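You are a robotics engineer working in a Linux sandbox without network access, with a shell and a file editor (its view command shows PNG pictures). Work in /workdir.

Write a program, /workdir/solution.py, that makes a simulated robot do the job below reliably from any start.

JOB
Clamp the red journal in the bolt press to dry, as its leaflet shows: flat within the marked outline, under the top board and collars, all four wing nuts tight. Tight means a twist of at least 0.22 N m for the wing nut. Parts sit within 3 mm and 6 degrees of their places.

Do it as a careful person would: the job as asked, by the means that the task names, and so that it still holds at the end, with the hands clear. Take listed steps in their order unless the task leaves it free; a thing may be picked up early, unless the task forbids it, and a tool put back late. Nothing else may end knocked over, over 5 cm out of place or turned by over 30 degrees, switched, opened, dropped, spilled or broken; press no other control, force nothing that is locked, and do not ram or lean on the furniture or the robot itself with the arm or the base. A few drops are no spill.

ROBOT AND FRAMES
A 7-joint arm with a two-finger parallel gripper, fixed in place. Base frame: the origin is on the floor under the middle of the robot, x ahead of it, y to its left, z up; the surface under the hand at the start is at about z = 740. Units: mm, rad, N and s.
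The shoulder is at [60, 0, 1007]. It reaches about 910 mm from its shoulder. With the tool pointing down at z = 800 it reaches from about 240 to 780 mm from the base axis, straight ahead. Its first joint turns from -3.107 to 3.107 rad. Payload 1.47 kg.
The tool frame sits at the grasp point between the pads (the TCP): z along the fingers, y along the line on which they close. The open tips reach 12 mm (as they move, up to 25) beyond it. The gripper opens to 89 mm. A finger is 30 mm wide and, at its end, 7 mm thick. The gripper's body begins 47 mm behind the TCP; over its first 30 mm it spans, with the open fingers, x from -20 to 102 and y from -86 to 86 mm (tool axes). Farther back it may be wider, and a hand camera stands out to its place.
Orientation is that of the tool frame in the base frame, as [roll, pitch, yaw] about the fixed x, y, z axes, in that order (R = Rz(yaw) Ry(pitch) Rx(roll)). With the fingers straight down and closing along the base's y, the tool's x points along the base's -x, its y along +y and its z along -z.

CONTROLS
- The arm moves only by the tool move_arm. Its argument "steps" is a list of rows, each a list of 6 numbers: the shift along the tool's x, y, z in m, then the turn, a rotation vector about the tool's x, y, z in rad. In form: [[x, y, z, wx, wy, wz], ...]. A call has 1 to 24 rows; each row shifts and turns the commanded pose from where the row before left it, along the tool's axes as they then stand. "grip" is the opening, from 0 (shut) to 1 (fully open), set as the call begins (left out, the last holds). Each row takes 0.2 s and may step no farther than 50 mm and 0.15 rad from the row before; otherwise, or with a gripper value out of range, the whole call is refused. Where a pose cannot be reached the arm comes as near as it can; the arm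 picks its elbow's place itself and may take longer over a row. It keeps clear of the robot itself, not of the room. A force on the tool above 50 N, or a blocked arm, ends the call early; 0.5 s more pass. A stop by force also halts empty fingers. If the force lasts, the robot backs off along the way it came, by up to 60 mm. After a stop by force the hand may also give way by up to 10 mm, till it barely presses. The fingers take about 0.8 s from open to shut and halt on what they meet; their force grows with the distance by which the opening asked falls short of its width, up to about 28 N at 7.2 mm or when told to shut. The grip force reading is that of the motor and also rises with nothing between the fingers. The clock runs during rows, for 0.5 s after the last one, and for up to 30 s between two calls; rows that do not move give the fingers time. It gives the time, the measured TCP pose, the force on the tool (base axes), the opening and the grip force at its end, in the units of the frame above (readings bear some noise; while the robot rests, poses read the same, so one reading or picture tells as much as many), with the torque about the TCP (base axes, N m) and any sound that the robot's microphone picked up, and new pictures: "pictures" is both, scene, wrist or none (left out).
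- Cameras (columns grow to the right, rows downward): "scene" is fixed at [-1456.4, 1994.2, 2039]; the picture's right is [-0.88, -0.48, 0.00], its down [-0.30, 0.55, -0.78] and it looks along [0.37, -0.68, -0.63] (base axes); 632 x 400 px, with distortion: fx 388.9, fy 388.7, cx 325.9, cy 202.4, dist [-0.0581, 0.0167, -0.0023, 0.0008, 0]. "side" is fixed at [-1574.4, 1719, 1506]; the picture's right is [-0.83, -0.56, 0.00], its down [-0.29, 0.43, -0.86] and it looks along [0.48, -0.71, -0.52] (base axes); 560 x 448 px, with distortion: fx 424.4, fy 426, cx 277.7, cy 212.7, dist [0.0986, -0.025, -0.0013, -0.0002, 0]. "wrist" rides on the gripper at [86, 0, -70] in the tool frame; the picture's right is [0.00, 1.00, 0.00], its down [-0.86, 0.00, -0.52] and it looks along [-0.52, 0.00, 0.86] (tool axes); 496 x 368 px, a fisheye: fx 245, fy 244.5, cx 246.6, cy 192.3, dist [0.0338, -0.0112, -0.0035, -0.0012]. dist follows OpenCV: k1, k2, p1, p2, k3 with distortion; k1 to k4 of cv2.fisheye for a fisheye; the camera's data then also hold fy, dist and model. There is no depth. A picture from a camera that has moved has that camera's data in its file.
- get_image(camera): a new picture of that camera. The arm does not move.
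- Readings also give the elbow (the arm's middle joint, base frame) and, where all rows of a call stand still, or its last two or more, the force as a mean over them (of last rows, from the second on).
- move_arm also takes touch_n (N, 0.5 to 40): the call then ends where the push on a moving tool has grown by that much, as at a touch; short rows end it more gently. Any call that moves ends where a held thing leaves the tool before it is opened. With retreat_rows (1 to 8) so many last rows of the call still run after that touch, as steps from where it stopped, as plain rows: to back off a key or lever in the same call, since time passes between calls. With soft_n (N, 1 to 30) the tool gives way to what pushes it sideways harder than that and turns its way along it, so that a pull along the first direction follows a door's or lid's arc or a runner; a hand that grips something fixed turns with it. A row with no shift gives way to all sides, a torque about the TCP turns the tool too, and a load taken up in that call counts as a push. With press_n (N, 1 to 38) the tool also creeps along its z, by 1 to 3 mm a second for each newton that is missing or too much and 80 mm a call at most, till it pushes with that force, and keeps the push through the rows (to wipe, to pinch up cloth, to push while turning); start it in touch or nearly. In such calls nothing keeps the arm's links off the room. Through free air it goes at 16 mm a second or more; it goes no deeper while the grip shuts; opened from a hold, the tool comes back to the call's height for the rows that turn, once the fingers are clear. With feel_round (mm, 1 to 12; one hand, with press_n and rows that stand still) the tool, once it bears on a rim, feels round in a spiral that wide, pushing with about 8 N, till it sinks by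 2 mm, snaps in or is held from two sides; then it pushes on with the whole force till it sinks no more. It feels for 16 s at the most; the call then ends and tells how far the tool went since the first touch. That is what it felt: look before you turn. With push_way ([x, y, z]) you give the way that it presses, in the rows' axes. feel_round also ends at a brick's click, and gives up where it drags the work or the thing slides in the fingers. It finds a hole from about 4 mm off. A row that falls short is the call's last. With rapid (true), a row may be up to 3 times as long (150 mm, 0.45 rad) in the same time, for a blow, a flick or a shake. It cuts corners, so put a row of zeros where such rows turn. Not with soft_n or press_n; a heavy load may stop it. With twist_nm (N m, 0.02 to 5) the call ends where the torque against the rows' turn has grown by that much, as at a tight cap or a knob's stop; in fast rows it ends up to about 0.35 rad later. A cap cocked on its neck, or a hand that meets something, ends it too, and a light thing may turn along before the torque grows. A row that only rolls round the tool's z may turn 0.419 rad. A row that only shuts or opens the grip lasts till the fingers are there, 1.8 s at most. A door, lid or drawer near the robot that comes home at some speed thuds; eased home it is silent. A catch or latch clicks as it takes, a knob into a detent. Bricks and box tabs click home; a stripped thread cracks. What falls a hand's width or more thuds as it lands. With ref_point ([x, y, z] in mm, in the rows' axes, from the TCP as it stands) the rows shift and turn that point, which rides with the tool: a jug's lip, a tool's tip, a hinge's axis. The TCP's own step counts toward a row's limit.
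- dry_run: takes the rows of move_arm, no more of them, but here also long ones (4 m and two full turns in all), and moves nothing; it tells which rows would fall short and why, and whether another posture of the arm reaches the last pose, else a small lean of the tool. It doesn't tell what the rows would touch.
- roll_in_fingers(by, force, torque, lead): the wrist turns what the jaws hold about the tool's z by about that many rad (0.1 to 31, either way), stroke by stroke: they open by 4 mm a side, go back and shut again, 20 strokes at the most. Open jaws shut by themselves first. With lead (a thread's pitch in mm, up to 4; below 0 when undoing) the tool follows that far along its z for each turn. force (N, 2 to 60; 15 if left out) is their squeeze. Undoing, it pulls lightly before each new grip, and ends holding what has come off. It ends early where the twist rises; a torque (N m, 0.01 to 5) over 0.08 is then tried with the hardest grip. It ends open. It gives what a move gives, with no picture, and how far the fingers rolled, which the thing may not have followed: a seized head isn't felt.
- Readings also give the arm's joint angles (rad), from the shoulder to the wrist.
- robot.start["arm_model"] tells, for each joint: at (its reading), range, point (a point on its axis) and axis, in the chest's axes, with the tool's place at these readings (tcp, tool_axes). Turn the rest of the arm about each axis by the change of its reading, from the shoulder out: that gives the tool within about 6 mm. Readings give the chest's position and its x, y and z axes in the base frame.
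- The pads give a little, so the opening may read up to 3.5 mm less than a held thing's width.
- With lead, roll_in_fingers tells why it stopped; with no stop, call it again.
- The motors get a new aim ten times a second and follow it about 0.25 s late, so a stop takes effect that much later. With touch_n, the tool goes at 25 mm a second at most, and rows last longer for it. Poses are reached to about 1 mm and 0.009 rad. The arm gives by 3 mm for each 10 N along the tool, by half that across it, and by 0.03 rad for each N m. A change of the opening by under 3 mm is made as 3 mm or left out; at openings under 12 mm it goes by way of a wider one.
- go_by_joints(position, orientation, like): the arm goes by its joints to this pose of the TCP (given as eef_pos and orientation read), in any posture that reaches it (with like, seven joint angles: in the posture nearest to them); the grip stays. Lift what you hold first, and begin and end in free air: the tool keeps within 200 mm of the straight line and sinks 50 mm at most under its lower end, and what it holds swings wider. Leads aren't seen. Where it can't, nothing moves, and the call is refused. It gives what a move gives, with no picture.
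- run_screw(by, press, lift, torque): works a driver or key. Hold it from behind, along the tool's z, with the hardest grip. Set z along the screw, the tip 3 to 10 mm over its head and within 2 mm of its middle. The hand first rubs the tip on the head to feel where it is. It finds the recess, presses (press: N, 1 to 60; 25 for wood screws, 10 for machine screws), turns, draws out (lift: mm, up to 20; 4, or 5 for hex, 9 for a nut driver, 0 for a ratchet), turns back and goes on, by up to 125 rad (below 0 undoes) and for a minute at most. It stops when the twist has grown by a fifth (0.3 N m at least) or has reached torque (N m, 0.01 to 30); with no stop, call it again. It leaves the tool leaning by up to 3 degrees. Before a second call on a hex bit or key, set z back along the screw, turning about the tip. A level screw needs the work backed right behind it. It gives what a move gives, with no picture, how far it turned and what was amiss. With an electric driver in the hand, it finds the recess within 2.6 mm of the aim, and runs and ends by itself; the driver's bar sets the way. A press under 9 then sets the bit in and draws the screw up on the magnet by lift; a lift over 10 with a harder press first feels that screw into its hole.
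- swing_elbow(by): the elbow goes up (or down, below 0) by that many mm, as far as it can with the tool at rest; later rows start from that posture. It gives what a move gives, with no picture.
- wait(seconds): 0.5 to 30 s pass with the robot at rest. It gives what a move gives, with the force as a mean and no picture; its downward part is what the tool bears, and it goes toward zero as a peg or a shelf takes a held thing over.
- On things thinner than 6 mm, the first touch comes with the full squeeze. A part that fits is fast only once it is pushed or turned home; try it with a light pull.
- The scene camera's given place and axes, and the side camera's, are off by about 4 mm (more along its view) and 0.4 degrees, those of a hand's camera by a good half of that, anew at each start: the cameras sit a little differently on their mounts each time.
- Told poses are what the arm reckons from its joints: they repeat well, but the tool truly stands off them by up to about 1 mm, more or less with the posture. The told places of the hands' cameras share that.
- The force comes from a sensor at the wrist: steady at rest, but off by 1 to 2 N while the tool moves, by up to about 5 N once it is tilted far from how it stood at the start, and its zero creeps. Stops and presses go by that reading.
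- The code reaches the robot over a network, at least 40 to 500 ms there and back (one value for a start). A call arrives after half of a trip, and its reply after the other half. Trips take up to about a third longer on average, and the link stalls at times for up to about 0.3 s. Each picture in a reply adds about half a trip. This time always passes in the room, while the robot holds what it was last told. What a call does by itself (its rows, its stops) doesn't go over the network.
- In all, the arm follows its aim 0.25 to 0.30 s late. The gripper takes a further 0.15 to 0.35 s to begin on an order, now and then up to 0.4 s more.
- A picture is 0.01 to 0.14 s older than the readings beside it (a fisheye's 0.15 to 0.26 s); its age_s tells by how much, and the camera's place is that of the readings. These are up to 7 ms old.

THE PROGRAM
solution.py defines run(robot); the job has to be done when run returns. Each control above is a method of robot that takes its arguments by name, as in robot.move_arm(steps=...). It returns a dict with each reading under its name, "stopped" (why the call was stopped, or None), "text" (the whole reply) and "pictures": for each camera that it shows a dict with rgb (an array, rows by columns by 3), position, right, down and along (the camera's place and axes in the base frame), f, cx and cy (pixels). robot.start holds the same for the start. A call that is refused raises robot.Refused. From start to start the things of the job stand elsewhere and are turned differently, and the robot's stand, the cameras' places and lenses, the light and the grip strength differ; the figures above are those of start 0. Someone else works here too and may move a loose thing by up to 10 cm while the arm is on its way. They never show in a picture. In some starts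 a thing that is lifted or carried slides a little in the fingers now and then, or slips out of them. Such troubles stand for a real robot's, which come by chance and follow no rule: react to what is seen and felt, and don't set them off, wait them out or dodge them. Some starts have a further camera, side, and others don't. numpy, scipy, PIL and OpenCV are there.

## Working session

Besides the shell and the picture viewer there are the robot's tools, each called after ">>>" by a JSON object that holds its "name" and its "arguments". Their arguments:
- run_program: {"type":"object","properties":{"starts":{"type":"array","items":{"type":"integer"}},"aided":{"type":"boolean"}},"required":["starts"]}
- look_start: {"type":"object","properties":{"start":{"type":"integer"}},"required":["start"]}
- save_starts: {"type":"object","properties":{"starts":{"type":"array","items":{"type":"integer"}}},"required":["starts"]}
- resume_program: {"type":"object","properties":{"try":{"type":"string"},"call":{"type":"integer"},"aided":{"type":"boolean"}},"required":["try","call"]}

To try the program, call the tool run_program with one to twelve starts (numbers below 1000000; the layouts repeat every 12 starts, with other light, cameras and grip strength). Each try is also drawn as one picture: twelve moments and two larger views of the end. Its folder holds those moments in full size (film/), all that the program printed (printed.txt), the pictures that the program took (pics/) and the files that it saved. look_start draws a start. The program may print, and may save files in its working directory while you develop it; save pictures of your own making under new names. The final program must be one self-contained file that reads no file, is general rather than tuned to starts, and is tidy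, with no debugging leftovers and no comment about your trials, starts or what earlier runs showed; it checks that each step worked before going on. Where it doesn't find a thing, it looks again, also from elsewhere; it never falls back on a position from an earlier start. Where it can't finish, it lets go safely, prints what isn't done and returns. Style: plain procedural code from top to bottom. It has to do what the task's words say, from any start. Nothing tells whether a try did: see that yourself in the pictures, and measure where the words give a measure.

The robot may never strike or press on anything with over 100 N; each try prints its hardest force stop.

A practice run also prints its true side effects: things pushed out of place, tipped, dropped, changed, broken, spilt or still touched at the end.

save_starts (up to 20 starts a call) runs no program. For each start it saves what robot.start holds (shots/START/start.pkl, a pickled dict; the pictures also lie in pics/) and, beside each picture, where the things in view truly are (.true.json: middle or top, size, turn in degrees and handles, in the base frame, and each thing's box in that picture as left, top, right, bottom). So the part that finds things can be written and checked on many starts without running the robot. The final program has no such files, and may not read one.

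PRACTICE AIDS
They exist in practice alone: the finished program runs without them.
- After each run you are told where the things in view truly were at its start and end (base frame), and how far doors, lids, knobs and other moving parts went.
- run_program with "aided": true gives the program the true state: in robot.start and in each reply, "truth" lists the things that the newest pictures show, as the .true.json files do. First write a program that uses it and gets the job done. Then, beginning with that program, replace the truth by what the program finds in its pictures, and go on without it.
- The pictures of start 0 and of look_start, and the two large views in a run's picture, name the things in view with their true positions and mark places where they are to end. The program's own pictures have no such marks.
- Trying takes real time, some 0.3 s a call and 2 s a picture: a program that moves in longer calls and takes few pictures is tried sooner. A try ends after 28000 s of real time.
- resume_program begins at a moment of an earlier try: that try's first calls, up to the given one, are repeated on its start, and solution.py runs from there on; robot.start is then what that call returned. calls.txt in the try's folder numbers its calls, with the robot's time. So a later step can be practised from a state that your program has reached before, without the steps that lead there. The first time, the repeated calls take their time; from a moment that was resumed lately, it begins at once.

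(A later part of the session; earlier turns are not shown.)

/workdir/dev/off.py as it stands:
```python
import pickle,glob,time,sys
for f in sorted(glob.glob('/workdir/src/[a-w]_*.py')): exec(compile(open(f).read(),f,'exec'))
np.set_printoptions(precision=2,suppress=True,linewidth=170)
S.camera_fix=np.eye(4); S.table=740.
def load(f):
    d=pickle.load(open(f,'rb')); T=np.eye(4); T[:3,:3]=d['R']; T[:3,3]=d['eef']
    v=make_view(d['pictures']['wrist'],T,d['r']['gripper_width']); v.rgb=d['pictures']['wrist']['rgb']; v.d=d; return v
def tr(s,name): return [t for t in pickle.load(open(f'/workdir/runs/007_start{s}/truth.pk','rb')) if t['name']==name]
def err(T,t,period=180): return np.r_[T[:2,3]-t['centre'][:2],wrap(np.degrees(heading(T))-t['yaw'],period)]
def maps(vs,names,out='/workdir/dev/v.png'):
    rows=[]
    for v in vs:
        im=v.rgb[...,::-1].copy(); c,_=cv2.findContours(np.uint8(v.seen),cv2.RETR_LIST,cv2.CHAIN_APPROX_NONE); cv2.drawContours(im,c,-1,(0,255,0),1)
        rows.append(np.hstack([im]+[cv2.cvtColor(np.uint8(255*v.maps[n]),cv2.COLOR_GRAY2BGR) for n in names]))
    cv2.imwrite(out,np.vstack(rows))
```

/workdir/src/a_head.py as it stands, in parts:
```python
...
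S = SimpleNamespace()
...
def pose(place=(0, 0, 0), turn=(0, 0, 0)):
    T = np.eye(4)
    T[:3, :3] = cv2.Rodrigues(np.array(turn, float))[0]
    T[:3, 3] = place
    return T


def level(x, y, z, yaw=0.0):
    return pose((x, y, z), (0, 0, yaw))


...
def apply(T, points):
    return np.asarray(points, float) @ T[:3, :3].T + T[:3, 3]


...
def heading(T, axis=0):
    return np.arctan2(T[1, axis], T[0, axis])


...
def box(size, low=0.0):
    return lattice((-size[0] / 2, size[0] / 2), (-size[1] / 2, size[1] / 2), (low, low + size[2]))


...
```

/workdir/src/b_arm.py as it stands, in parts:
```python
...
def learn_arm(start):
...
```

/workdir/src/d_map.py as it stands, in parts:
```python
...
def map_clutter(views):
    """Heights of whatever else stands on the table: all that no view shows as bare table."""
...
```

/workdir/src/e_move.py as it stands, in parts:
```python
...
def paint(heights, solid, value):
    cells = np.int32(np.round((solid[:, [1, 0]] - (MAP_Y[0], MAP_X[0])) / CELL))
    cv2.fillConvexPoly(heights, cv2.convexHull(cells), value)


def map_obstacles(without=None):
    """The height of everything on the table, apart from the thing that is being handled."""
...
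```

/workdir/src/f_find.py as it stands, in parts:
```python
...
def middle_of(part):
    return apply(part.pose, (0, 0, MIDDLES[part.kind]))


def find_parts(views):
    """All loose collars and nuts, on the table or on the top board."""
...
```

>>> {"name": "run_program", "arguments": {"starts": [0,1,2,3,4,5,6,7,8,9,10,11], "aided": true}}

```text
start 0: the program ran to its end; ended at 742 s after 429 calls; force stops 0; side effects: wing nut is still touched; picture: runs/016_start0/film.png
truly, at the start (base frame, mm): bolt press middle [549.0, -85.0, 790.0], turned 12.0 degrees; red journal middle [565.0, 76.0, 801.0], turned 176.0 degrees; top board middle [549.0, -314.0, 762.0], turned -152.0 degrees; black collar middle [380.0, -33.0, 746.0], turned -26.0 degrees; black collar middle [738.0, 62.0, 746.0], turned 89.0 degrees; black collar middle [365.0, 69.0, 746.0], turned 100.0 degrees; black collar middle [767.0, 137.0, 746.0], turned 74.0 degrees; wing nut middle [531.0, 172.0, 748.0], turned -68.0 degrees; wing nut middle [594.0, 180.0, 748.0], turned 38.0 degrees; wing nut middle [691.0, 226.0, 748.0], turned -135.0 degrees; book rest middle [565.0, 76.0, 760.0], turned -94.0 degrees
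truly, at the end (base frame, mm): bolt press middle [549.0, -85.0, 790.0], turned 12.0 degrees; red journal middle [549.0, -85.0, 786.0], turned -168.0 degrees; top board middle [549.0, -84.0, 820.0], turned -168.0 degrees; black collar middle [631.0, -18.0, 820.0], turned -11.0 degrees; black collar middle [447.0, -58.0, 820.0], turned 148.0 degrees; black collar middle [468.0, -152.0, 820.0], turned 71.0 degrees; black collar middle [651.0, -113.0, 820.0], turned 56.0 degrees; wing nut middle [464.0, 0.0, 1109.0], turned 89.0 degrees; wing nut middle [594.0, 180.0, 748.0], turned 38.0 degrees; wing nut middle [631.0, -19.0, 840.0], turned -92.0 degrees; wing nut middle [691.0, 226.0, 748.0], turned -135.0 degrees; book rest middle [565.0, 76.0, 760.0], turned -94.0 degrees
Setback: the collar slipped out of the fingers.
Setback: the nut slipped out of the fingers.
Setback: no way there.
Setback: no clear way to reach it.
Setback: no clear way to reach it.
Setback: no clear way to reach it.
Setback: no clear way to reach it.
Setback: no clear way to reach it.
Setback: no clear way to reach it.
Setback: no clear way to reach it.
Setback: no clear way to reach it.
The hand could not be moved clear.
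Not done: putting on all wing nuts; tightening the wing nuts.

start 1: the program ran to its end; ended at 430 s after 277 calls; force stops 0; side effects: wing nut is still touched; picture: runs/016_start1/film.png
truly, at the start (base frame, mm): bolt press middle [597.0, -28.0, 790.0], turned -89.0 degrees; red journal middle [620.0, 154.0, 801.0], turned -177.0 degrees; top board middle [526.0, -283.0, 762.0], turned 174.0 degrees; black collar middle [781.0, 238.0, 746.0], turned -29.0 degrees; black collar middle [710.0, 88.0, 746.0], turned 89.0 degrees; black collar middle [483.0, -92.0, 746.0], turned 126.0 degrees; black collar middle [730.0, -58.0, 746.0], turned 78.0 degrees; wing nut middle [405.0, 156.0, 748.0], turned 140.0 degrees; wing nut middle [382.0, 71.0, 748.0], turned -99.0 degrees; wing nut middle [790.0, 111.0, 748.0], turned 156.0 degrees; wing nut middle [495.0, 79.0, 748.0], turned 95.0 degrees; letter e type middle [555.0, -480.0, 756.0], turned -86.0 degrees; letter y type middle [555.0, -534.0, 756.0], turned -90.0 degrees; brass rule middle [645.0, -430.0, 756.0], turned 0.0 degrees; letter a type middle [623.0, -480.0, 756.0], turned -88.0 degrees; letter d type middle [555.0, -588.0, 756.0], turned -90.0 degrees
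truly, at the end (base frame, mm): bolt press middle [597.0, -28.0, 790.0], turned -89.0 degrees; red journal middle [597.0, -28.0, 786.0], turned 91.0 degrees; top board middle [599.0, -28.0, 820.0], turned -89.0 degrees; black collar middle [644.0, 66.0, 820.0], turned -42.0 degrees; black collar middle [551.0, -123.0, 820.0], turned 78.0 degrees; black collar middle [648.0, -121.0, 820.0], turned 131.0 degrees; black collar middle [548.0, 65.0, 820.0], turned 103.0 degrees; wing nut middle [405.0, 156.0, 748.0], turned 140.0 degrees; wing nut middle [382.0, 71.0, 748.0], turned -99.0 degrees; wing nut middle [790.0, 111.0, 748.0], turned 156.0 degrees; wing nut middle [494.0, 78.0, 1063.0], turned 95.0 degrees; book rest middle [620.0, 154.0, 760.0], turned -87.0 degrees
Setback: no clear way to reach it.
Setback: no clear way to reach it.
Setback: no clear way to reach it.
Setback: no clear way to reach it.
Setback: no clear way to reach it.
Setback: no clear way to reach it.
Setback: no clear way to reach it.
Setback: no clear way to reach it.
Setback: no clear way to reach it.
The hand could not be moved clear.
Not done: putting on all wing nuts; tightening the wing nuts.

start 2: the program ran to its end; ended at 2088 s after 994 calls; force stops 0; side effects: none; picture: runs/016_start2/film.png
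truly, at the start (base frame, mm): bolt press middle [531.0, -202.0, 790.0], turned 16.0 degrees; red journal middle [547.0, 2.0, 801.0], turned -177.0 degrees; top board middle [633.0, -430.0, 762.0], turned 170.0 degrees; black collar middle [700.0, 98.0, 746.0], turned 106.0 degrees; black collar middle [780.0, -119.0, 746.0], turned -74.0 degrees; black collar middle [760.0, 34.0, 746.0], turned 161.0 degrees; wing nut middle [354.0, 43.0, 748.0], turned -156.0 degrees; wing nut middle [612.0, 141.0, 751.0], turned 38.0 degrees; wing nut middle [855.0, 63.0, 748.0], turned -2.0 degrees; wing nut middle [671.0, 11.0, 748.0], turned 90.0 degrees; book rest middle [547.0, 2.0, 760.0], turned -87.0 degrees
truly, at the end (base frame, mm): bolt press middle [529.0, -201.0, 790.0], turned 16.0 degrees; red journal middle [529.0, -200.0, 786.0], turned -164.0 degrees; top board middle [530.0, -200.0, 820.0], turned -164.0 degrees; black collar middle [425.0, -181.0, 820.0], turned 69.0 degrees; black collar middle [453.0, -273.0, 820.0], turned -55.0 degrees; black collar middle [605.0, -128.0, 820.0], turned 79.0 degrees; black collar middle [634.0, -220.0, 820.0], turned 143.0 degrees; wing nut middle [453.0, -274.0, 837.0], turned -132.0 degrees; wing nut middle [633.0, -221.0, 837.0], turned 62.0 degrees; wing nut middle [426.0, -181.0, 837.0], turned -122.0 degrees; wing nut middle [606.0, -128.0, 837.0], turned -110.0 degrees; book rest middle [547.0, 2.0, 760.0], turned -87.0 degrees; press leaflet middle [927.0, -194.0, 873.0], turned -88.0 degrees; brass rule middle [645.0, -580.0, 756.0], turned 0.0 degrees
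Setback: no way there.
Setback: no way there.
Setback: no way there.
Setback: no clear way to reach it.
Setback: no clear way to reach it.
Setback: no clear way to reach it.
Setback: no collar is to be seen.
Setback: no collar is to be seen.
Setback: no collar is to be seen.
Setback: no collar is to be seen.
Setback: no collar is to be seen.
Setback: no collar is to be seen.
Not done: putting on all collars; tightening the wing nuts.

start 3: the program ran to its end; ended at 718 s after 351 calls; force stops 0; side effects: wing nut is still touched; picture: runs/016_start3/film.png
truly, at the start (base frame, mm): bolt press middle [539.0, -161.0, 790.0], turned -173.0 degrees; red journal middle [528.0, 35.0, 801.0], turned 157.0 degrees; top board middle [530.0, -391.0, 762.0], turned -146.0 degrees; black collar middle [363.0, -99.0, 746.0], turned -9.0 degrees; black collar middle [377.0, 17.0, 746.0], turned 144.0 degrees; black collar middle [706.0, -52.0, 746.0], turned -149.0 degrees; black collar middle [704.0, -109.0, 746.0], turned -123.0 degrees; wing nut middle [693.0, 8.0, 748.0], turned -21.0 degrees; wing nut middle [635.0, -50.0, 748.0], turned -176.0 degrees; wing nut middle [575.0, 168.0, 748.0], turned -113.0 degrees; wing nut middle [731.0, 123.0, 748.0], turned 144.0 degrees; book rest middle [528.0, 35.0, 760.0], turned -113.0 degrees; press leaflet middle [863.0, -126.0, 873.0], turned -91.0 degrees
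truly, at the end (base frame, mm): bolt press middle [539.0, -161.0, 790.0], turned -173.0 degrees; red journal middle [540.0, -161.0, 786.0], turned -172.0 degrees; top board middle [540.0, -161.0, 820.0], turned -173.0 degrees; black collar middle [453.0, -221.0, 820.0], turned -7.0 degrees; black collar middle [440.0, -126.0, 820.0], turned 133.0 degrees; black collar middle [639.0, -196.0, 820.0], turned 161.0 degrees; black collar middle [626.0, -102.0, 820.0], turned 22.0 degrees; wing nut middle [692.0, 8.0, 1062.0], turned -22.0 degrees; wing nut middle [626.0, -101.0, 839.0], turned 80.0 degrees; wing nut middle [575.0, 168.0, 748.0], turned -113.0 degrees; wing nut middle [731.0, 123.0, 748.0], turned 144.0 degrees; press leaflet middle [863.0, -126.0, 873.0], turned -91.0 degrees; book rest middle [528.0, 35.0, 760.0], turned -113.0 degrees
Setback: the collar isn't where it was.
Setback: no clear way to reach it.
Setback: no clear way to reach it.
Setback: no clear way to reach it.
Setback: no clear way to reach it.
Setback: no clear way to reach it.
Setback: no clear way to reach it.
Setback: no clear way to reach it.
Setback: no clear way to reach it.
Setback: no clear way to reach it.
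The hand could not be moved clear.
Not done: putting on all wing nuts; tightening the wing nuts.

start 4: the program ran to its end; ended at 552 s after 336 calls; force stops 0; side effects: wing nut is still touched; picture: runs/016_start4/film.png
truly, at the start (base frame, mm): bolt press middle [455.0, -123.0, 790.0], turned -177.0 degrees; red journal middle [575.0, 20.0, 801.0], turned 179.0 degrees; top board middle [546.0, -391.0, 762.0], turned -14.0 degrees; black collar middle [370.0, 31.0, 746.0], turned 20.0 degrees; black collar middle [655.0, -76.0, 746.0], turned 101.0 degrees; black collar middle [313.0, 6.0, 746.0], turned -34.0 degrees; black collar middle [424.0, 12.0, 746.0], turned 19.0 degrees; wing nut middle [628.0, -133.0, 748.0], turned 116.0 degrees; wing nut middle [744.0, 148.0, 748.0], turned -100.0 degrees; wing nut middle [476.0, 140.0, 748.0], turned 147.0 degrees; wing nut middle [653.0, -208.0, 748.0], turned -98.0 degrees
truly, at the end (base frame, mm): bolt press middle [456.0, -123.0, 790.0], turned -177.0 degrees; red journal middle [456.0, -123.0, 786.0], turned -177.0 degrees; top board middle [456.0, -123.0, 820.0], turned 3.0 degrees; black collar middle [365.0, -177.0, 820.0], turned -16.0 degrees; black collar middle [359.0, -81.0, 820.0], turned 94.0 degrees; black collar middle [552.0, -167.0, 820.0], turned -52.0 degrees; black collar middle [548.0, -70.0, 820.0], turned 10.0 degrees; wing nut middle [547.0, -70.0, 839.0], turned 82.0 degrees; wing nut middle [744.0, 148.0, 748.0], turned -100.0 degrees; wing nut middle [476.0, 140.0, 748.0], turned 147.0 degrees; wing nut middle [653.0, -209.0, 1063.0], turned -97.0 degrees; press leaflet middle [860.0, -230.0, 873.0], turned -86.0 degrees; book rest middle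 [575.0, 20.0, 760.0], turned -91.0 degrees
Setback: no clear way to reach it.
Setback: no clear way to reach it.
Setback: no clear way to reach it.
Setback: no clear way to reach it.
Setback: no clear way to reach it.
Setback: no clear way to reach it.
Setback: no clear way to reach it.
Setback: no clear way to reach it.
Setback: no clear way to reach it.
The hand could not be moved clear.
Not done: putting on all wing nuts; tightening the wing nuts.

start 5: the program ran to its end; ended at 1463 s after 748 calls; force stops 0; side effects: wing nut is still touched; picture: runs/016_start5/film.png
truly, at the start (base frame, mm): bolt press middle [554.0, -126.0, 790.0], turned 100.0 degrees; red journal middle [615.0, 55.0, 801.0], turned -180.0 degrees; top board middle [591.0, -388.0, 762.0], turned 13.0 degrees; black collar middle [723.0, -146.0, 746.0], turned -101.0 degrees; black collar middle [408.0, -29.0, 746.0], turned 166.0 degrees; black collar middle [650.0, 146.0, 746.0], turned -58.0 degrees; black collar middle [724.0, 0.0, 746.0], turned -49.0 degrees; wing nut middle [875.0, 129.0, 748.0], turned -2.0 degrees; wing nut middle [603.0, 129.0, 748.0], turned -78.0 degrees; wing nut middle [515.0, 153.0, 748.0], turned -52.0 degrees; wing nut middle [714.0, 202.0, 748.0], turned 25.0 degrees; book rest middle [615.0, 55.0, 760.0], turned -90.0 degrees
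truly, at the end (base frame, mm): bolt press middle [552.0, -128.0, 790.0], turned 100.0 degrees; red journal middle [551.0, -127.0, 786.0], turned 100.0 degrees; top board middle [553.0, -128.0, 820.0], turned 100.0 degrees; black collar middle [521.0, -228.0, 820.0], turned -41.0 degrees; black collar middle [615.0, -212.0, 820.0], turned 159.0 degrees; black collar middle [489.0, -43.0, 820.0], turned -82.0 degrees; black collar middle [583.0, -26.0, 820.0], turned -109.0 degrees; wing nut middle [727.0, 266.0, 748.0], turned -154.0 degrees; wing nut middle [615.0, -212.0, 838.0], turned 69.0 degrees; wing nut middle [489.0, -43.0, 838.0], turned -96.0 degrees; book rest middle [615.0, 55.0, 760.0], turned -90.0 degrees; press leaflet middle [891.0, -142.0, 873.0], turned -80.0 degrees
Setback: the fingers didn't close on the collar.
Setback: the fingers didn't close on the collar.
Setback: the collar slipped out of the fingers.
Setback: the nut slipped out of the fingers.
Setback: the nut slipped out of the fingers.
Setback: no collar is to be seen.
Setback: no clear way to grasp the collar.
Setback: no clear way to grasp the collar.
Setback: no collar is to be seen.
Setback: no clear way to grasp the collar.
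Setback: no collar is to be seen.
Setback: no collar is to be seen.
Setback: no collar is to be seen.
Not done: putting on all collars; putting on all wing nuts; tightening the wing nuts.

start 6: the program ran to its end; ended at 1462 s after 831 calls; force stops 0; side effects: none; picture: runs/016_start6/film.png
truly, at the start (base frame, mm): bolt press middle [571.0, 29.0, 790.0], turned -92.0 degrees; red journal middle [574.0, 226.0, 801.0], turned 144.0 degrees; top board middle [498.0, -222.0, 762.0], turned -21.0 degrees; black collar middle [362.0, 27.0, 746.0], turned 135.0 degrees; black collar middle [841.0, 348.0, 746.0], turned -126.0 degrees; black collar middle [688.0, -7.0, 746.0], turned 44.0 degrees; wing nut middle [569.0, 344.0, 748.0], turned 28.0 degrees; wing nut middle [729.0, 94.0, 748.0], turned -148.0 degrees; wing nut middle [399.0, 231.0, 748.0], turned 75.0 degrees; wing nut middle [736.0, -105.0, 748.0], turned -22.0 degrees; book rest middle [574.0, 226.0, 760.0], turned -126.0 degrees
truly, at the end (base frame, mm): bolt press middle [570.0, 29.0, 790.0], turned -92.0 degrees; red journal middle [570.0, 29.0, 786.0], turned 88.0 degrees; top board middle [571.0, 29.0, 820.0], turned 88.0 degrees; black collar middle [525.0, 125.0, 820.0], turned 145.0 degrees; black collar middle [520.0, -63.0, 820.0], turned -128.0 degrees; black collar middle [615.0, -67.0, 820.0], turned 13.0 degrees; black collar middle [621.0, 122.0, 820.0], turned 56.0 degrees; wing nut middle [615.0, -67.0, 840.0], turned -68.0 degrees; wing nut middle [729.0, 94.0, 748.0], turned -148.0 degrees; wing nut middle [525.0, 124.0, 840.0], turned -75.0 degrees; wing nut middle [621.0, 121.0, 840.0], turned 102.0 degrees; book rest middle [574.0,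 226.0, 760.0], turned -126.0 degrees; press leaflet middle [879.0, 62.0, 873.0], turned -90.0 degrees
Setback: the collar doesn't stay in one place.
Setback: no clear way to grasp the collar.
Setback: no clear way to grasp the nut.
Setback: the nut slipped out of the fingers.
Setback: no clear way to grasp the nut.
Setback: the bolt isn't as it was.
Setback: no clear way to grasp the nut.
Setback: no clear way to grasp the nut.
Setback: no clear way to grasp the nut.
Setback: no clear way to grasp the nut.
Setback: no clear way to grasp the nut.
Setback: no clear way to grasp the nut.
Setback: no clear way to grasp the nut.
Setback: no clear way to grasp the nut.
Not done: putting on all wing nuts; tightening the wing nuts.

start 7: the program ran to its end; ended at 997 s after 459 calls; force stops 0; side effects: none; picture: runs/016_start7/film.png
truly, at the start (base frame, mm): bolt press middle [623.0, -171.0, 790.0], turned -161.0 degrees; red journal middle [566.0, 2.0, 801.0], turned -175.0 degrees; top board middle [500.0, -410.0, 762.0], turned 36.0 degrees; black collar middle [731.0, -5.0, 746.0], turned -73.0 degrees; black collar middle [480.0, 164.0, 746.0], turned -60.0 degrees; black collar middle [764.0, 164.0, 746.0], turned -104.0 degrees; black collar middle [363.0, -103.0, 746.0], turned 27.0 degrees; wing nut middle [549.0, 94.0, 748.0], turned 35.0 degrees; wing nut middle [831.0, 91.0, 748.0], turned -12.0 degrees; wing nut middle [306.0, 71.0, 748.0], turned -12.0 degrees; wing nut middle [651.0, 129.0, 748.0], turned 171.0 degrees; book rest middle [566.0, 2.0, 760.0], turned -85.0 degrees
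truly, at the end (base frame, mm): bolt press middle [623.0, -171.0, 790.0], turned -161.0 degrees; red journal middle [624.0, -170.0, 786.0], turned -161.0 degrees; top board middle [623.0, -170.0, 820.0], turned 19.0 degrees; black collar middle [360.0, 220.0, 746.0], turned -31.0 degrees; black collar middle [480.0, 300.0, 746.0], turned 173.0 degrees; black collar middle [550.0, -247.0, 820.0], turned 7.0 degrees; wing nut middle [549.0, 94.0, 748.0], turned 35.0 degrees; wing nut middle [651.0, 129.0, 748.0], turned 171.0 degrees; yellow painting t-shirt middle [666.0, 340.0, 775.0], its own corners (two of the hem, then the upper outer ends) [[746.0, 336.0, 742.0], [671.0, 317.0, 741.0], [649.0, 439.0, 741.0], [727.0, 267.0, 743.0]], the middle of its top edge [574.0, 393.0, 742.0], 17% lying open; book rest middle [566.0, 2.0, 760.0], turned -85.0 degrees; mailer leaflet middle [882.0, 430.0, 873.0], turned -90.0 degrees
Setback: no clear way to reach it.
Setback: no clear way to grasp the collar.
Setback: no clear way to reach it.
Setback: the fingers didn't close on the collar.
Setback: no clear way to grasp the collar.
Setback: no clear way to reach it.
Setback: no clear way to reach it.
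Setback: no clear way to grasp the collar.
Setback: no clear way to reach it.
Not done: putting on all collars; putting on all wing nuts; tightening the wing nuts.

start 8: the program ran to its end; ended at 831 s after 448 calls; force stops 0; side effects: wing nut is still touched; picture: runs/016_start8/film.png
truly, at the start (base frame, mm): bolt press middle [464.0, 5.0, 790.0], turned 56.0 degrees; red journal middle [602.0, 208.0, 801.0], turned 155.0 degrees; top board middle [459.0, -228.0, 762.0], turned -170.0 degrees; black collar middle [581.0, 322.0, 746.0], turned 46.0 degrees; black collar middle [715.0, 321.0, 746.0], turned 37.0 degrees; black collar middle [666.0, 327.0, 746.0], turned -82.0 degrees; black collar middle [675.0, 16.0, 746.0], turned 26.0 degrees; wing nut middle [335.0, 282.0, 748.0], turned -55.0 degrees; wing nut middle [710.0, 65.0, 748.0], turned -164.0 degrees; wing nut middle [410.0, 270.0, 748.0], turned 40.0 degrees; wing nut middle [423.0, 200.0, 748.0], turned 68.0 degrees; book rest middle [602.0, 208.0, 760.0], turned -115.0 degrees; press leaflet middle [848.0, 28.0, 873.0], turned -91.0 degrees
truly, at the end (base frame, mm): bolt press middle [464.0, 5.0, 790.0], turned 56.0 degrees; red journal middle [464.0, 5.0, 786.0], turned 55.0 degrees; top board middle [465.0, 6.0, 820.0], turned -124.0 degrees; black collar middle [451.0, -100.0, 820.0], turned 10.0 degrees; black collar middle [558.0, 55.0, 820.0], turned -104.0 degrees; black collar middle [478.0, 110.0, 820.0], turned 50.0 degrees; wing nut middle [335.0, 282.0, 748.0], turned -55.0 degrees; wing nut middle [639.0, -62.0, 1063.0], turned 84.0 degrees; wing nut middle [410.0, 270.0, 748.0], turned 40.0 degrees; wing nut middle [478.0, 110.0, 839.0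], turned 104.0 degrees; press leaflet middle [848.0, 28.0, 873.0], turned -91.0 degrees; book rest middle [602.0, 208.0, 760.0], turned -115.0 degrees
Setback: the fingers didn't close on the collar.
Setback: no clear way to reach it.
Setback: no clear way to reach it.
Setback: no clear way to reach it.
Setback: no clear way to reach it.
Setback: no clear way to reach it.
Setback: no clear way to reach it.
Setback: no clear way to reach it.
Setback: no clear way to reach it.
Setback: no clear way to reach it.
The hand could not be moved clear.
Not done: putting on all wing nuts; tightening the wing nuts.

start 9: the program ran to its end; ended at 1128 s after 633 calls; force stops 0; side effects: none; picture: runs/016_start9/film.png
truly, at the start (base frame, mm): bolt press middle [545.0, -87.0, 790.0], turned 11.0 degrees; red journal middle [568.0, 66.0, 801.0], turned -177.0 degrees; top board middle [508.0, -309.0, 762.0], turned -155.0 degrees; black collar middle [664.0, 179.0, 746.0], turned 18.0 degrees; black collar middle [749.0, 76.0, 746.0], turned 164.0 degrees; black collar middle [720.0, 25.0, 746.0], turned 79.0 degrees; black collar middle [668.0, 116.0, 746.0], turned -5.0 degrees; wing nut middle [495.0, 156.0, 748.0], turned -114.0 degrees; wing nut middle [431.0, 79.0, 748.0], turned -138.0 degrees; wing nut middle [516.0, 233.0, 748.0], turned -32.0 degrees; wing nut middle [806.0, 131.0, 748.0], turned 88.0 degrees; book rest middle [568.0, 66.0, 760.0], turned -87.0 degrees
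truly, at the end (base frame, mm): bolt press middle [545.0, -87.0, 790.0], turned 11.0 degrees; red journal middle [545.0, -88.0, 786.0], turned -169.0 degrees; top board middle [546.0, -86.0, 820.0], turned -169.0 degrees; black collar middle [445.0, -58.0, 820.0], turned -7.0 degrees; black collar middle [647.0, -116.0, 820.0], turned 146.0 degrees; black collar middle [629.0, -22.0, 820.0], turned 60.0 degrees; black collar middle [462.0, -153.0, 820.0], turned -42.0 degrees; wing nut middle [462.0, -152.0, 840.0], turned -82.0 degrees; wing nut middle [628.0, -22.0, 840.0], turned -93.0 degrees; wing nut middle [647.0, -116.0, 840.0], turned -72.0 degrees; wing nut middle [806.0, 131.0, 748.0], turned 88.0 degrees; book rest middle [568.0, 66.0, 760.0], turned -87.0 degrees; press leaflet middle [882.0, -120.0, 873.0], turned -90.0 degrees
truly, parts that move: brown mailer right front ear turns from 90 (shut) to 0 (open) degrees: -0 at the start, -0 to -0 on the way, -0 at the end
Setback: no clear way to grasp the nut.
Setback: no clear way to grasp the nut.
Setback: no clear way to grasp the nut.
Setback: no clear way to grasp the nut.
Setback: no clear way to grasp the nut.
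Setback: no clear way to grasp the nut.
Setback: no clear way to grasp the nut.
Setback: no clear way to grasp the nut.
Setback: no clear way to grasp the nut.
Not done: putting on all wing nuts; tightening the wing nuts.

start 10: the program ran to its end; ended at 712 s after 353 calls; force stops 0; side effects: wing nut is still touched; picture: runs/016_start10/film.png
truly, at the start (base frame, mm): bolt press middle [609.0, -184.0, 790.0], turned -126.0 degrees; red journal middle [590.0, 15.0, 801.0], turned -176.0 degrees; top board middle [676.0, -425.0, 762.0], turned -166.0 degrees; black collar middle [407.0, -49.0, 746.0], turned 125.0 degrees; black collar middle [600.0, 119.0, 746.0], turned 25.0 degrees; black collar middle [773.0, -79.0, 746.0], turned 167.0 degrees; black collar middle [536.0, 95.0, 746.0], turned -129.0 degrees; wing nut middle [461.0, 177.0, 748.0], turned -62.0 degrees; wing nut middle [667.0, 115.0, 748.0], turned -69.0 degrees; wing nut middle [706.0, -7.0, 748.0], turned 169.0 degrees; wing nut middle [757.0, 70.0, 748.0], turned 85.0 degrees; book rest middle [590.0, 15.0, 760.0], turned -86.0 degrees; yellow painting t-shirt middle [716.0, 340.0, 775.0], its own corners (two of the hem, then the upper outer ends) [[796.0, 336.0, 742.0], [721.0, 317.0, 741.0], [699.0, 439.0, 741.0], [777.0, 267.0, 743.0]], the middle of its top edge [624.0, 393.0, 742.0], 17% lying open
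truly, at the end (base frame, mm): bolt press middle [609.0, -184.0, 790.0], turned -126.0 degrees; red journal middle [608.0, -183.0, 786.0], turned -126.0 degrees; top board middle [608.0, -183.0, 820.0], turned -126.0 degrees; black collar middle [624.0, -80.0, 820.0], turned 121.0 degrees; black collar middle [702.0, -136.0, 820.0], turned -9.0 degrees; black collar middle [514.0, -232.0, 820.0], turned -169.0 degrees; black collar middle [593.0, -287.0, 820.0], turned -172.0 degrees; wing nut middle [461.0, 177.0, 748.0], turned -62.0 degrees; wing nut middle [667.0, 115.0, 748.0], turned -69.0 degrees; wing nut middle [624.0, -79.0, 839.0], turned -70.0 degrees; wing nut middle [750.0, 69.0, 932.0], turned 85.0 degrees; book rest middle [590.0, 15.0, 760.0], turned -86.0 degrees; press leaflet middle [932.0, -170.0, 873.0], turned -90.0 degrees; yellow painting t-shirt middle [716.0, 340.0, 775.0], its own corners (two of the hem, then the upper outer ends) [[796.0, 336.0, 742.0], [721.0, 317.0, 741.0], [699.0, 439.0, 741.0], [777.0, 267.0, 743.0]], the middle of its top edge [624.0, 393.0, 742.0], 17% lying open; mailer leaflet middle [932.0, 430.0, 873.0], turned -90.0 degrees
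Setback: the fingers didn't close on the collar.
Setback: no clear way to reach it.
Setback: no clear way to reach it.
Setback: no clear way to reach it.
Setback: no clear way to reach it.
Setback: no clear way to reach it.
Setback: no clear way to reach it.
Setback: no clear way to reach it.
Setback: no clear way to reach it.
Setback: no clear way to reach it.
The hand could not be moved clear.
Not done: putting on all wing nuts; tightening the wing nuts.

start 11: the program ran to its end; ended at 636 s after 330 calls; force stops 0; side effects: none; picture: runs/016_start11/film.png
truly, at the start (base frame, mm): bolt press middle [540.0, -170.0, 790.0], turned -90.0 degrees; red journal middle [550.0, 7.0, 801.0], turned -179.0 degrees; top board middle [616.0, -395.0, 762.0], turned -163.0 degrees; black collar middle [399.0, -163.0, 746.0], turned -82.0 degrees; black collar middle [442.0, 33.0, 746.0], turned -44.0 degrees; black collar middle [375.0, 5.0, 746.0], turned 67.0 degrees; black collar middle [657.0, -79.0, 746.0], turned 42.0 degrees; wing nut middle [728.0, 166.0, 748.0], turned -44.0 degrees; wing nut middle [636.0, 87.0, 748.0], turned 73.0 degrees; wing nut middle [699.0, 89.0, 748.0], turned -158.0 degrees; book rest middle [550.0, 7.0, 760.0], turned -89.0 degrees
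truly, at the end (base frame, mm): bolt press middle [540.0, -170.0, 790.0], turned -90.0 degrees; red journal middle [540.0, -170.0, 786.0], turned 90.0 degrees; top board middle [540.0, -170.0, 820.0], turned -89.0 degrees; black collar middle [589.0, -264.0, 820.0], turned -66.0 degrees; black collar middle [493.0, -264.0, 820.0], turned -71.0 degrees; black collar middle [450.0, -63.0, 746.0], turned 35.0 degrees; black collar middle [492.0, -75.0, 820.0], turned 41.0 degrees; wing nut middle [728.0, 166.0, 748.0], turned -44.0 degrees; wing nut middle [636.0, 87.0, 748.0], turned 73.0 degrees; wing nut middle [699.0, 89.0, 748.0], turned -158.0 degrees; wing nut middle [721.0, -16.0, 748.0], turned -119.0 degrees; book rest middle [550.0, 7.0, 760.0], turned -89.0 degrees; press leaflet middle [882.0, -170.0, 873.0], turned -90.0 degrees
Setback: the collar slipped out of the fingers.
Setback: no clear way to grasp the collar.
Setback: no clear way to grasp the collar.
Setback: no clear way to grasp the collar.
Setback: no clear way to grasp the collar.
Setback: no clear way to grasp the collar.
Setback: no clear way to grasp the collar.
Setback: no clear way to grasp the collar.
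Setback: no clear way to grasp the collar.
Not done: putting on all collars; putting on all wing nuts; tightening the wing nuts.
```

```bash
cd /workdir && for s in 1 4 10 8; do echo == $s; grep -n -B22 -m1 'work SETBACK no clear way to reach' runs/016_start$s/log.txt | grep -E 'fit_part|plan_part|truth|shut|feel_to' | cut -c1-200 | sed -E 's/stopped in row.*/TOUCH/'| tail -7; done
```

```text
== 1
376-truth collar [548.0, 65.0, 820.0] 103 t0 | nut [495.0, 79.0, 748.0] 95 t90
377-fit_part (nut) -> (<483.4 76.8 747.4 y95.0 z0.00>, 0.90) cpu0.3
378-plan_part  -> <500.3 78.3 765.5 y173.6 z-1.00> o57 fetch cpu0.3
381-  #262 412.5 feel_to<pick_up<take_part n8 (touch_n=4) [500.4, 78.4, 765.9] y173.5 F[0.7, 0.1, 0.1] Tz0.0 w56.8/0  
382-  #263 414.2 feel_to<pick_up<take_part n8 (touch_n=3) [500.6, 78.3, 761.4] y173.5 F[0.9, 0.8, 0.8] Tz0.0 w56.8/0  TOUCH
383-  #264 415.5 feel_to<pick_up<take_part n5 (touch_n=3) [500.8, 78.5, 761.5] y173.8 F[0.6, 1.0, 1.4] Tz-0.01 w56.8/0  TOUCH
386-  #267 419.3 shut<pick_up<take_part n1 (grip=0.00) [500.8, 79.1, 764.1] y173.5 F[0.7, 0.6, 0.6] Tz0.0 w40.0/28  
== 4
445-truth collar [552.0, -167.0, 820.0] -52 t0 | nut [653.0, -208.0, 748.0] -98 t90
446-fit_part (nut) -> (<664.2 -210.4 747.6 y-96.5 z0.00>, 0.90) cpu0.3
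447-plan_part  -> <647.3 -208.4 765.7 y-6.5 z-1.00> o57 fetch cpu0.1
450-  #321 531.2 feel_to<pick_up<take_part n8 (touch_n=4) [647.3, -208.4, 764.8] y-6.5 F[0.4, -0.1, 0.0] Tz0.01 w56.8/0  
451-  #322 533.1 feel_to<pick_up<take_part n7 (touch_n=3) [647.0, -208.7, 761.5] y-6.5 F[0.0, -0.1, 0.6] Tz0.03 w56.8/0  TOUCH
452-  #323 534.4 feel_to<pick_up<take_part n4 (touch_n=3) [647.2, -208.7, 761.4] y-6.4 F[0.3, 0.1, 0.8] Tz0.02 w56.8/0  TOUCH
455-  #326 538.5 shut<pick_up<take_part n1 (grip=0.00) [648.2, -208.7, 764.0] y-6.5 F[0.4, 0.0, 0.0] Tz0.0 w40.8/28  
== 10
492-truth nut [667.0, 115.0, 748.0] -69 t90 | nut [757.0, 70.0, 748.0] 85 t90
493-fit_part (nut) -> (<743.4 70.7 747.9 y85.4 z0.00>, 0.87) cpu0.3
494-plan_part  -> <760.4 69.4 766.0 y6.8 z-1.00> o57 fetch cpu0.2
496-  #339 688.2 feel_to<pick_up<take_part n8 (touch_n=4) [760.2, 69.3, 765.7] y6.9 F[0.3, 0.1, -0.9] Tz-0.01 w56.8/0  
497-  #340 690.6 feel_to<pick_up<take_part n8 (touch_n=3) [760.4, 69.9, 761.5] y6.9 F[-0.2, 0.5, 0.1] Tz0.0 w57.1/0  TOUCH
498-  #341 692.3 feel_to<pick_up<take_part n4 (touch_n=3) [760.4, 69.7, 761.6] y6.9 F[-0.2, 0.1, 0.3] Tz0.0 w57.1/0  TOUCH
500-  #343 695.9 shut<pick_up<take_part n1 (grip=0.00) [760.6, 69.8, 764.3] y6.9 F[0.3, 0.2, -1.0] Tz-0.01 w40.1/27  
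== 8
621-truth nut [640.0, -61.0, 748.0] 84 t90
622-fit_part (nut) -> (<629.2 -60.1 748.3 y84.1 z0.00>, 0.89) cpu0.2
623-plan_part  -> <646.1 -61.8 766.3 y-5.9 z-1.00> o57 fetch cpu0.1
625-  #434 811.0 feel_to<pick_up<take_part n8 (touch_n=4) [646.0, -61.8, 765.9] y-6.0 F[-0.7, -0.1, -0.5] Tz-0.02 w56.9/0  
626-  #435 813.0 feel_to<pick_up<take_part n8 (touch_n=3) [646.1, -61.7, 762.4] y-6.1 F[-0.8, -0.1, -0.4] Tz-0.02 w56.9/0  TOUCH
627-  #436 814.4 feel_to<pick_up<take_part n5 (touch_n=3) [646.2, -61.6, 762.3] y-5.5 F[-0.8, -0.2, 0.0] Tz-0.01 w56.9/0  TOUCH
629-  #438 817.2 shut<pick_up<take_part n1 (grip=0.00) [646.3, -62.4, 764.8] y-6.0 F[-0.3, -0.4, -1.1] Tz-0.01 w40.0/28  
```

```bash
cd /workdir && for s in 2 5; do echo == $s; grep -E 'SETBACK|REFUSED|^turn_nut|^start_nut|^put_collar' runs/016_start$s/log.txt | cut -c1-120 | awk '{k=$1" "$2; if(k==p&&$1=="turn_nut"){printf " %s%s", $4,$5} else {printf "\n%s", $0}; p=k}' | sed -E 's/ cpu[0-9.]+//; s/False/F/g' | head -50; done
```

```text
== 2

work SETBACK no way there
work SETBACK no way there
work SETBACK no way there
put_collar_on (0) -> None
REFUSED go_by_joints it found no way there; nothing moved
REFUSED go_by_joints it found no way there; nothing moved
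put_collar_on (1) -> None
put_collar_on (2) -> None
put_collar_on (3) -> None
start_nut (0) -> None
turn_nut (0, 0.20) -> (2.64, F) ->(3.15, ->(3.14, ->(3.14, ->(3.15, ->(3.13, ->(3.14,
REFUSED go_by_joints it found no way there; nothing moved
REFUSED go_by_joints it found no way there; nothing moved
start_nut (1) -> None
turn_nut (1, 0.20) -> (3.13, F) ->(3.14, ->(3.13, ->(3.14, ->(3.14, ->(3.13, ->(3.14, ->(3.14,
start_nut (2) -> None
turn_nut (2, 0.20) -> (3.14, F) ->(3.14, ->(3.14, ->(3.14, ->(3.14, ->(3.14, ->(3.14, ->(3.14, ->(3.14,
REFUSED go_by_joints it found no way there; nothing moved
REFUSED go_by_joints it found no way there; nothing moved
REFUSED go_by_joints it found no way there; nothing moved
start_nut (3) -> None
turn_nut (3, 0.20) -> (3.14, F) ->(3.13, ->(3.15, ->(3.15, ->(3.13, ->(3.15, ->(3.14, ->(3.14,
turn_nut (0, 0.04) -> (3.64, F)
turn_nut (1, 0.04) -> (3.15, F)
turn_nut (2, 0.04) -> (3.15, F)
turn_nut (3, 0.04) -> (3.14, F)
turn_nut (0, 0.04) -> (3.14, F)
turn_nut (1, 0.04) -> (3.12, F)
turn_nut (2, 0.04) -> (3.13, F)
turn_nut (3, 0.04) -> (3.13, F)
turn_nut (0, 0.04) -> (3.14, F)
turn_nut (1, 0.04) -> (3.14, F)
turn_nut (2, 0.04) -> (0.12, F)
turn_nut (3, 0.04) -> (3.15, F)
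turn_nut (0, 0.04) -> (3.14, F)
turn_nut (1, 0.04) -> (0.13, F)
turn_nut (2, 0.04) -> (0.03, F)
turn_nut (3, 0.04) -> (0.11, F)
turn_nut (0, 0.04) -> (0.12, F)
turn_nut SETBACK no clear way to reach it
work SETBACK no clear way to reach it
REFUSED go_by_joints it found no way there; nothing moved
turn_nut SETBACK no clear way to reach it
work SETBACK no clear way to reach it
turn_nut SETBACK no clear way to reach it
work SETBACK no clear way to reach it
put_collar_on SETBACK no collar is to be seen
work SETBACK no collar is to be seen
put_collar_on SETBACK no collar is to be seen
== 5

put_collar_on SETBACK the fingers didn't close on the collar
work SETBACK the fingers didn't close on the collar
put_collar_on (0) -> None
REFUSED go_by_joints it found no way there; nothing moved
REFUSED go_by_joints it found no way there; nothing moved
put_collar_on SETBACK the fingers didn't close on the collar
work SETBACK the fingers didn't close on the collar
put_collar_on (1) -> None
put_collar_on SETBACK the collar slipped out of the fingers
work SETBACK the collar slipped out of the fingers
put_collar_on (2) -> None
put_collar_on (3) -> None
start_nut SETBACK the nut slipped out of the fingers
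work SETBACK the nut slipped out of the fingers
REFUSED go_by_joints it found no way there; nothing moved
start_nut (0) -> None
turn_nut (0, 0.20) -> (3.15, F) ->(3.14, ->(3.14, ->(3.13, ->(3.15, ->(3.14, ->(3.14, ->(3.15, ->(3.13, ->(3.14,
REFUSED go_by_joints it found no way there; nothing moved
start_nut (1) -> None
turn_nut (1, 0.20) -> (3.14, F) ->(3.14, ->(3.14, ->(3.15, ->(3.14, ->(3.15, ->(3.14, ->(3.13, ->(3.15,
REFUSED go_by_joints it found no way there; nothing moved
start_nut SETBACK the nut slipped out of the fingers
work SETBACK the nut slipped out of the fingers
put_collar_on SETBACK no collar is to be seen
work SETBACK no collar is to be seen
plan_part SETBACK no clear way to grasp the collar
put_collar_on SETBACK no clear way to grasp the collar
work SETBACK no clear way to grasp the collar
plan_part SETBACK no clear way to grasp the collar
put_collar_on SETBACK no clear way to grasp the collar
work SETBACK no clear way to grasp the collar
put_collar_on SETBACK no collar is to be seen
work SETBACK no collar is to be seen
plan_part SETBACK no clear way to grasp the collar
put_collar_on SETBACK no clear way to grasp the collar
work SETBACK no clear way to grasp the collar
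put_collar_on SETBACK no collar is to be seen
work SETBACK no collar is to be seen
put_collar_on SETBACK no collar is to be seen
work SETBACK no collar is to be seen
put_collar_on SETBACK no collar is to be seen
work SETBACK no collar is to be seen
```

```bash
cd /workdir && grep -E 'twist_nm' runs/016_start2/log.txt | tail -7 | sed -E 's/ q\[[^]]*\]//' | cut -c1-230; grep -B3 -A1 'twist_nm' runs/016_start2/log.txt | tail -12 | cut -c1-150; tail -3 runs/016_start2/calls.txt | cut -c1-200; grep -E '^nuts|^bolts' runs/016_start2/log.txt | tail -22 | cut -c1-220
```

```text
  #797 1721.2 roll<turn_nut<tighten_nuts n24 (twist_nm=0.30) [605.9, -128.5, 865.2] y-32.3 F[-2.7, 0.2, 0.0] Tz0.05 w4.2/26 
  #798 1726.9 roll<turn_nut<tighten_nuts n24 (twist_nm=0.30) [606.2, -128.3, 865.1] y-87.0 F[0.9, 2.2, 0.1] Tz0.06 w4.2/26 
  #799 1729.1 roll<turn_nut<tighten_nuts n7 (twist_nm=0.30) [606.3, -128.4, 865.1] y-102.6 F[0.8, 2.1, 0.0] Tz0.09 w4.2/26 
  #809 1748.3 roll<turn_nut<tighten_nuts n24 (twist_nm=0.23) [452.6, -273.8, 865.4] y48.2 F[0.8, -0.1, 0.0] Tz0.02 w4.2/26 stopped in row 4: the torque grew by the amount asked; the commanded pose i
  #820 1765.1 roll<turn_nut<tighten_nuts n24 (twist_nm=0.27) [633.5, -220.6, 865.7] y61.8 F[-0.5, -0.7, 0.1] Tz-0.22 w4.2/26 stopped in row 3: the torque grew by the amount asked; the commanded pose i
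  #831 1784.7 roll<turn_nut<tighten_nuts n24 (twist_nm=0.26) [425.5, -181.8, 865.3] y57.5 F[-0.2, -1.3, 0.1] Tz-0.05 w4.2/26 stopped in row 4: the torque grew by the amount asked; the commanded pose i
  #842 1802.3 roll<turn_nut<tighten_nuts n24 (twist_nm=0.28) [606.3, -128.8, 864.5] y70.4 F[-0.3, -0.8, 0.1] Tz-0.06 w4.2/27 stopped in row 4: the torque grew by the amount asked; the commanded pose i
--
  #828 1779.5 settle_at<pinch_nut<turn_nut n2  [426.3, -181.7, 865.3] y64.1 F[0.1, -0.7, 0.1] Tz0.01 w52.1/0  
  #829 1780.8 settle_at<pinch_nut<turn_nut n2  [425.5, -181.5, 865.3] y63.6 F[0.2, -0.6, 0.0] Tz0.02 w52.1/0  
  #830 1782.7 shut<pinch_nut<turn_nut n1 (grip=0.00) [425.6, -181.8, 865.3] y63.6 F[0.5, -2.2, 0.1] Tz0.06 w4.2/26  
  #831 1784.7 roll<turn_nut<tighten_nuts n24 (twist_nm=0.26) [425.5, -181.8, 865.3] y57.5 F[-0.2, -1.3, 0.1] Tz-0.05 w4.2/26 q[-0.42 -0.05 -0.04  2.42
turn_nut (3, 0.04) -> (0.11, False) cpu0.2
--
  #839 1797.0 settle_at<pinch_nut<turn_nut n2  [606.8, -129.0, 864.9] y77.4 F[0.1, -0.7, 0.1] Tz0.03 w52.1/0  
  #840 1798.3 settle_at<pinch_nut<turn_nut n2  [605.9, -128.8, 864.6] y77.4 F[0.2, -0.6, 0.1] Tz0.02 w52.1/0  
  #841 1800.1 shut<pinch_nut<turn_nut n1 (grip=0.00) [606.2, -128.8, 864.5] y77.3 F[1.3, -0.6, 0.1] Tz0.04 w4.2/26  
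  #842 1802.3 roll<turn_nut<tighten_nuts n24 (twist_nm=0.28) [606.3, -128.8, 864.5] y70.4 F[-0.3, -0.8, 0.1] Tz-0.06 w4.2/27 q[-0.22  0.41 -0.01  1.8 
turn_nut (0, 0.04) -> (0.12, False) cpu0.2
984 2083.9 s move_arm
985 2085.8 s move_arm
986 2087.9 s move_arm
nuts {0: (59.0, 63, [0.0, 0.0]), 1: (51.6, 51, [-1.5, -2.3]), 2: (52.2, 60, [-1.5, -3.6]), 3: (51.8, 54, [-0.9, -2.3])}
nuts {0: (59.0, 66, [0.0, 0.0]), 1: (51.6, 54, [-1.5, -2.3]), 2: (52.2, 63, [-1.5, -3.6]), 3: (51.8, 57, [-0.9, -2.3])}
bolts <530.0 -203.0 773.4 y16.0 z1.00> -> (<528.1 -200.5 773.4 y16.6 z1.00>, 0.68)
bolts <528.1 -200.5 773.4 y16.6 z1.00> -> (<528.7 -200.4 773.4 y16.6 z1.00>, 0.69)
nuts {1: (51.6, 45, [-1.5, -2.3]), 2: (52.2, 60, [-1.5, -3.6]), 3: (51.8, 57, [-0.9, -2.3])}
nuts {1: (51.6, 45, [-1.5, -2.3]), 2: (52.2, 60, [-1.5, -3.6]), 3: (51.8, 57, [-0.9, -2.3])}
nuts {1: (51.6, 45, [-1.5, -2.3]), 2: (52.2, 60, [-1.5, -3.6]), 3: (51.8, 57, [-0.9, -2.3])}
nuts {1: (51.6, 45, [-1.5, -2.3]), 2: (52.2, 60, [-1.5, -3.6]), 3: (51.8, 57, [-0.9, -2.3])}
nuts {1: (51.6, 45, [-1.5, -2.3]), 2: (52.2, 60, [-1.5, -3.6]), 3: (51.8, 57, [-0.9, -2.3])}
nuts {1: (51.6, 45, [-1.5, -2.3]), 2: (52.2, 60, [-1.5, -3.6]), 3: (51.8, 57, [-0.9, -2.3])}
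nuts {1: (51.6, 43, [-1.5, -2.3]), 2: (52.2, 58, [-1.5, -3.6]), 3: (51.8, 55, [-0.9, -2.3])}
bolts <529.0 -203.0 773.4 y15.2 z1.00> -> (<528.7 -199.7 773.4 y16.6 z1.00>, 0.65)
bolts <528.7 -199.7 773.4 y16.6 z1.00> -> (<527.4 -200.1 773.4 y17.1 z1.00>, 0.65)
nuts {0: (59.0, 63, [0.0, 0.0]), 1: (51.6, 51, [-1.5, -2.3]), 2: (52.2, 57, [-1.5, -3.6]), 3: (51.8, 51, [-0.9, -2.3])}
nuts {0: (59.0, 63, [0.0, 0.0]), 1: (51.6, 51, [-1.5, -2.3]), 2: (52.2, 57, [-1.5, -3.6]), 3: (51.8, 51, [-0.9, -2.3])}
nuts {0: (59.0, 63, [0.0, 0.0]), 1: (51.6, 51, [-1.5, -2.3]), 2: (52.2, 57, [-1.5, -3.6]), 3: (51.8, 51, [-0.9, -2.3])}
nuts {0: (59.0, 63, [0.0, 0.0]), 1: (51.6, 51, [-1.5, -2.3]), 2: (52.2, 57, [-1.5, -3.6]), 3: (51.8, 51, [-0.9, -2.3])}
nuts {0: (59.0, 63, [0.0, 0.0]), 1: (51.6, 51, [-1.5, -2.3]), 2: (52.2, 57, [-1.5, -3.6]), 3: (51.8, 51, [-0.9, -2.3])}
nuts {0: (59.0, 63, [0.0, 0.0]), 1: (51.6, 51, [-1.5, -2.3]), 2: (52.2, 57, [-1.5, -3.6]), 3: (51.8, 51, [-0.9, -2.3])}
nuts {0: (59.0, 61, [0.0, 0.0]), 1: (51.6, 49, [-1.5, -2.3]), 2: (52.2, 55, [-1.5, -3.6]), 3: (51.8, 49, [-0.9, -2.3])}
bolts <528.0 -204.0 773.4 y16.8 z1.00> -> (<527.7 -200.3 773.4 y17.1 z1.00>, 0.65)
bolts <527.7 -200.3 773.4 y17.1 z1.00> -> (<527.5 -200.2 773.4 y17.0 z1.00>, 0.65)
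```

```bash
cd /workdir && grep -m1 'torque grew' runs/016_start2/log.txt | cut -c140-500; grep -m3 -B4 'no way there' runs/016_start2/log.txt | cut -c1-210 | head -8
cat > dev/rs.py <<'EOF'
exec(open('/workdir/dev/off.py').read())
def restore(run, upto=10**9):
    """rebuild S from the last survey before call upto"""
    s=int(run.split('start')[1])%12
    st=pickle.load(open(f'/workdir/shots/{s}/start.pkl','rb')); learn_arm(st); S.joints=np.array(st['joint angles'])
    S.lens=np.array([86,0,-70.])
    fs=[f for f in sorted(glob.glob(f'/workdir/runs/{run}/v*.pkl')) if int(f.split('/')[-1][1:5])<=upto]
    sv=[f for f in fs if 'survey' in f][-6:]; d=pickle.load(open(fs[-1],'rb'))
    S.camera_fix,S.press,S.table,S.collars,S.board_on,S.nuts=d['fix'],d['press'],d['table'],d['collars'],d['board_on'],d.get('nuts',{})
    S.journal_in=S.board_on; S.held=None; S.opening=0
    views=[load(f) for f in sv]
    S.clutter=map_clutter(views)
    r=[t for t in d['truth'] or [] if t['name']=='book rest'] or tr(s,'book rest'); S.rest=level(*r[0]['centre'][:2],748,np.radians(r[0]['yaw']+90))
    paint(S.clutter, apply(S.rest, box((190, 110, 0))), 0); paint(S.clutter, apply(S.press, box((260, 170, 0))), 0)
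    S.loose=[]; S.loose=find_parts(views); map_obstacles(); return views
def showmap(out='/tmp/a.png'):
    im=cv2.applyColorMap(np.uint8(np.clip((S.heights-S.table)*2,0,255)),cv2.COLORMAP_VIRIDIS)[::-1,::-1]
    return np.ascontiguousarray(im)
EOF
cat > dev/t21.py <<'EOF'
exec(open('/workdir/dev/rs.py').read())
ims=[]
for run in ('016_start6','016_start9','016_start11','016_start7'):
    restore(run); print(run,[(p.kind,middle_of(p).round(),round(p.pose[2,2],2),round(np.degrees(heading(p.pose,2)))) for p in S.loose]); ims.append(showmap()[:,100:600])
cv2.imwrite('/tmp/a.png',np.vstack([np.hstack(ims[:2]),np.hstack(ims[2:])]))
EOF
ls shots | head -20 | tr '\n' ' '; python3 dev/t21.py
```

```text
0.    1.54  0.    1.02 -1.48] stopped in row 4: the torque grew by the amount asked; the commanded pose i
  #53 107.0 feel_to<lay_journal n14 (touch_n=8) [542.4, -244.6, 815.3] y16.4 F[0.4, -0.4, -0.8] Tz0.01 w49.8/0  
  #54 109.5 move_to<lay_journal n11  [547.2, -263.5, 815.8] y16.5 F[0.1, -0.2, 0.4] Tz0.02 w49.8/0   out of reach, approached as far as the arm can: row 8 (row 8: the arm is stretched; short by 4.0 mm and 0.0 r
  #55 111.4 move_to<lay_journal n2  [546.1, -262.0, 876.3] y16.5 F[0.1, -0.2, 0.2] Tz0.02 w49.8/0  
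  #56 113.2 open_to<square_journal n1 (grip=0.00) [546.1, -261.8, 876.0] y16.5 F[0.1, -0.1, 0.2] Tz0.02 w0.0/22  
work SETBACK no way there
  #57 114.5 move_to<free_hand n2  [546.1, -261.8, 876.0] y16.5 F[0.1, -0.2, 0.2] Tz0.03 w0.0/22   out of reach, approached as far as the arm can: row 1 (row 1: the arm is stretched; short by 23.0 mm and 0.0 rad
free_hand () -> None cpu0.0
  #58 115.5 open_to<survey<take_stock n1 (grip=0.00) [546.1, -261.8, 876.0] y16.5 F[0.0, -0.2, 0.2] Tz0.01 w0.0/22  
0 1 10 11 12 13 14 15 16 17 18 19 2 3 4 5 6 7 8 9 016_start6 [('nut', array([732.,  95., 748.]), np.float64(0.0), 126)]
016_start9 [('nut', array([804., 132., 747.]), np.float64(0.0), -3)]
016_start11 [('nut', array([724., -18., 748.]), np.float64(0.0), 153), ('collar', array([452., -64., 745.]), np.float64(1.0), 0), ('nut', array([636.,  86., 748.]), np.float64(0.0), -18), ('nut', array([701.,  86., 748.]), np.float64(0.0), 110), ('nut', array([731., 166., 748.]), np.float64(0.0), -134)]
016_start7 [('collar', array([480., 300., 745.]), np.float64(1.0), 0), ('collar', array([362., 221., 745.]), np.float64(1.0), 0), ('nut', array([308.,  73., 748.]), np.float64(0.0), -103), ('nut', array([551.,  95., 748.]), np.float64(-0.52), -55), ('nut', array([652., 129., 748.]), np.float64(-0.52), 80), ('nut', array([833.,  91., 748.]), np.float64(0.0), -100)]
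```

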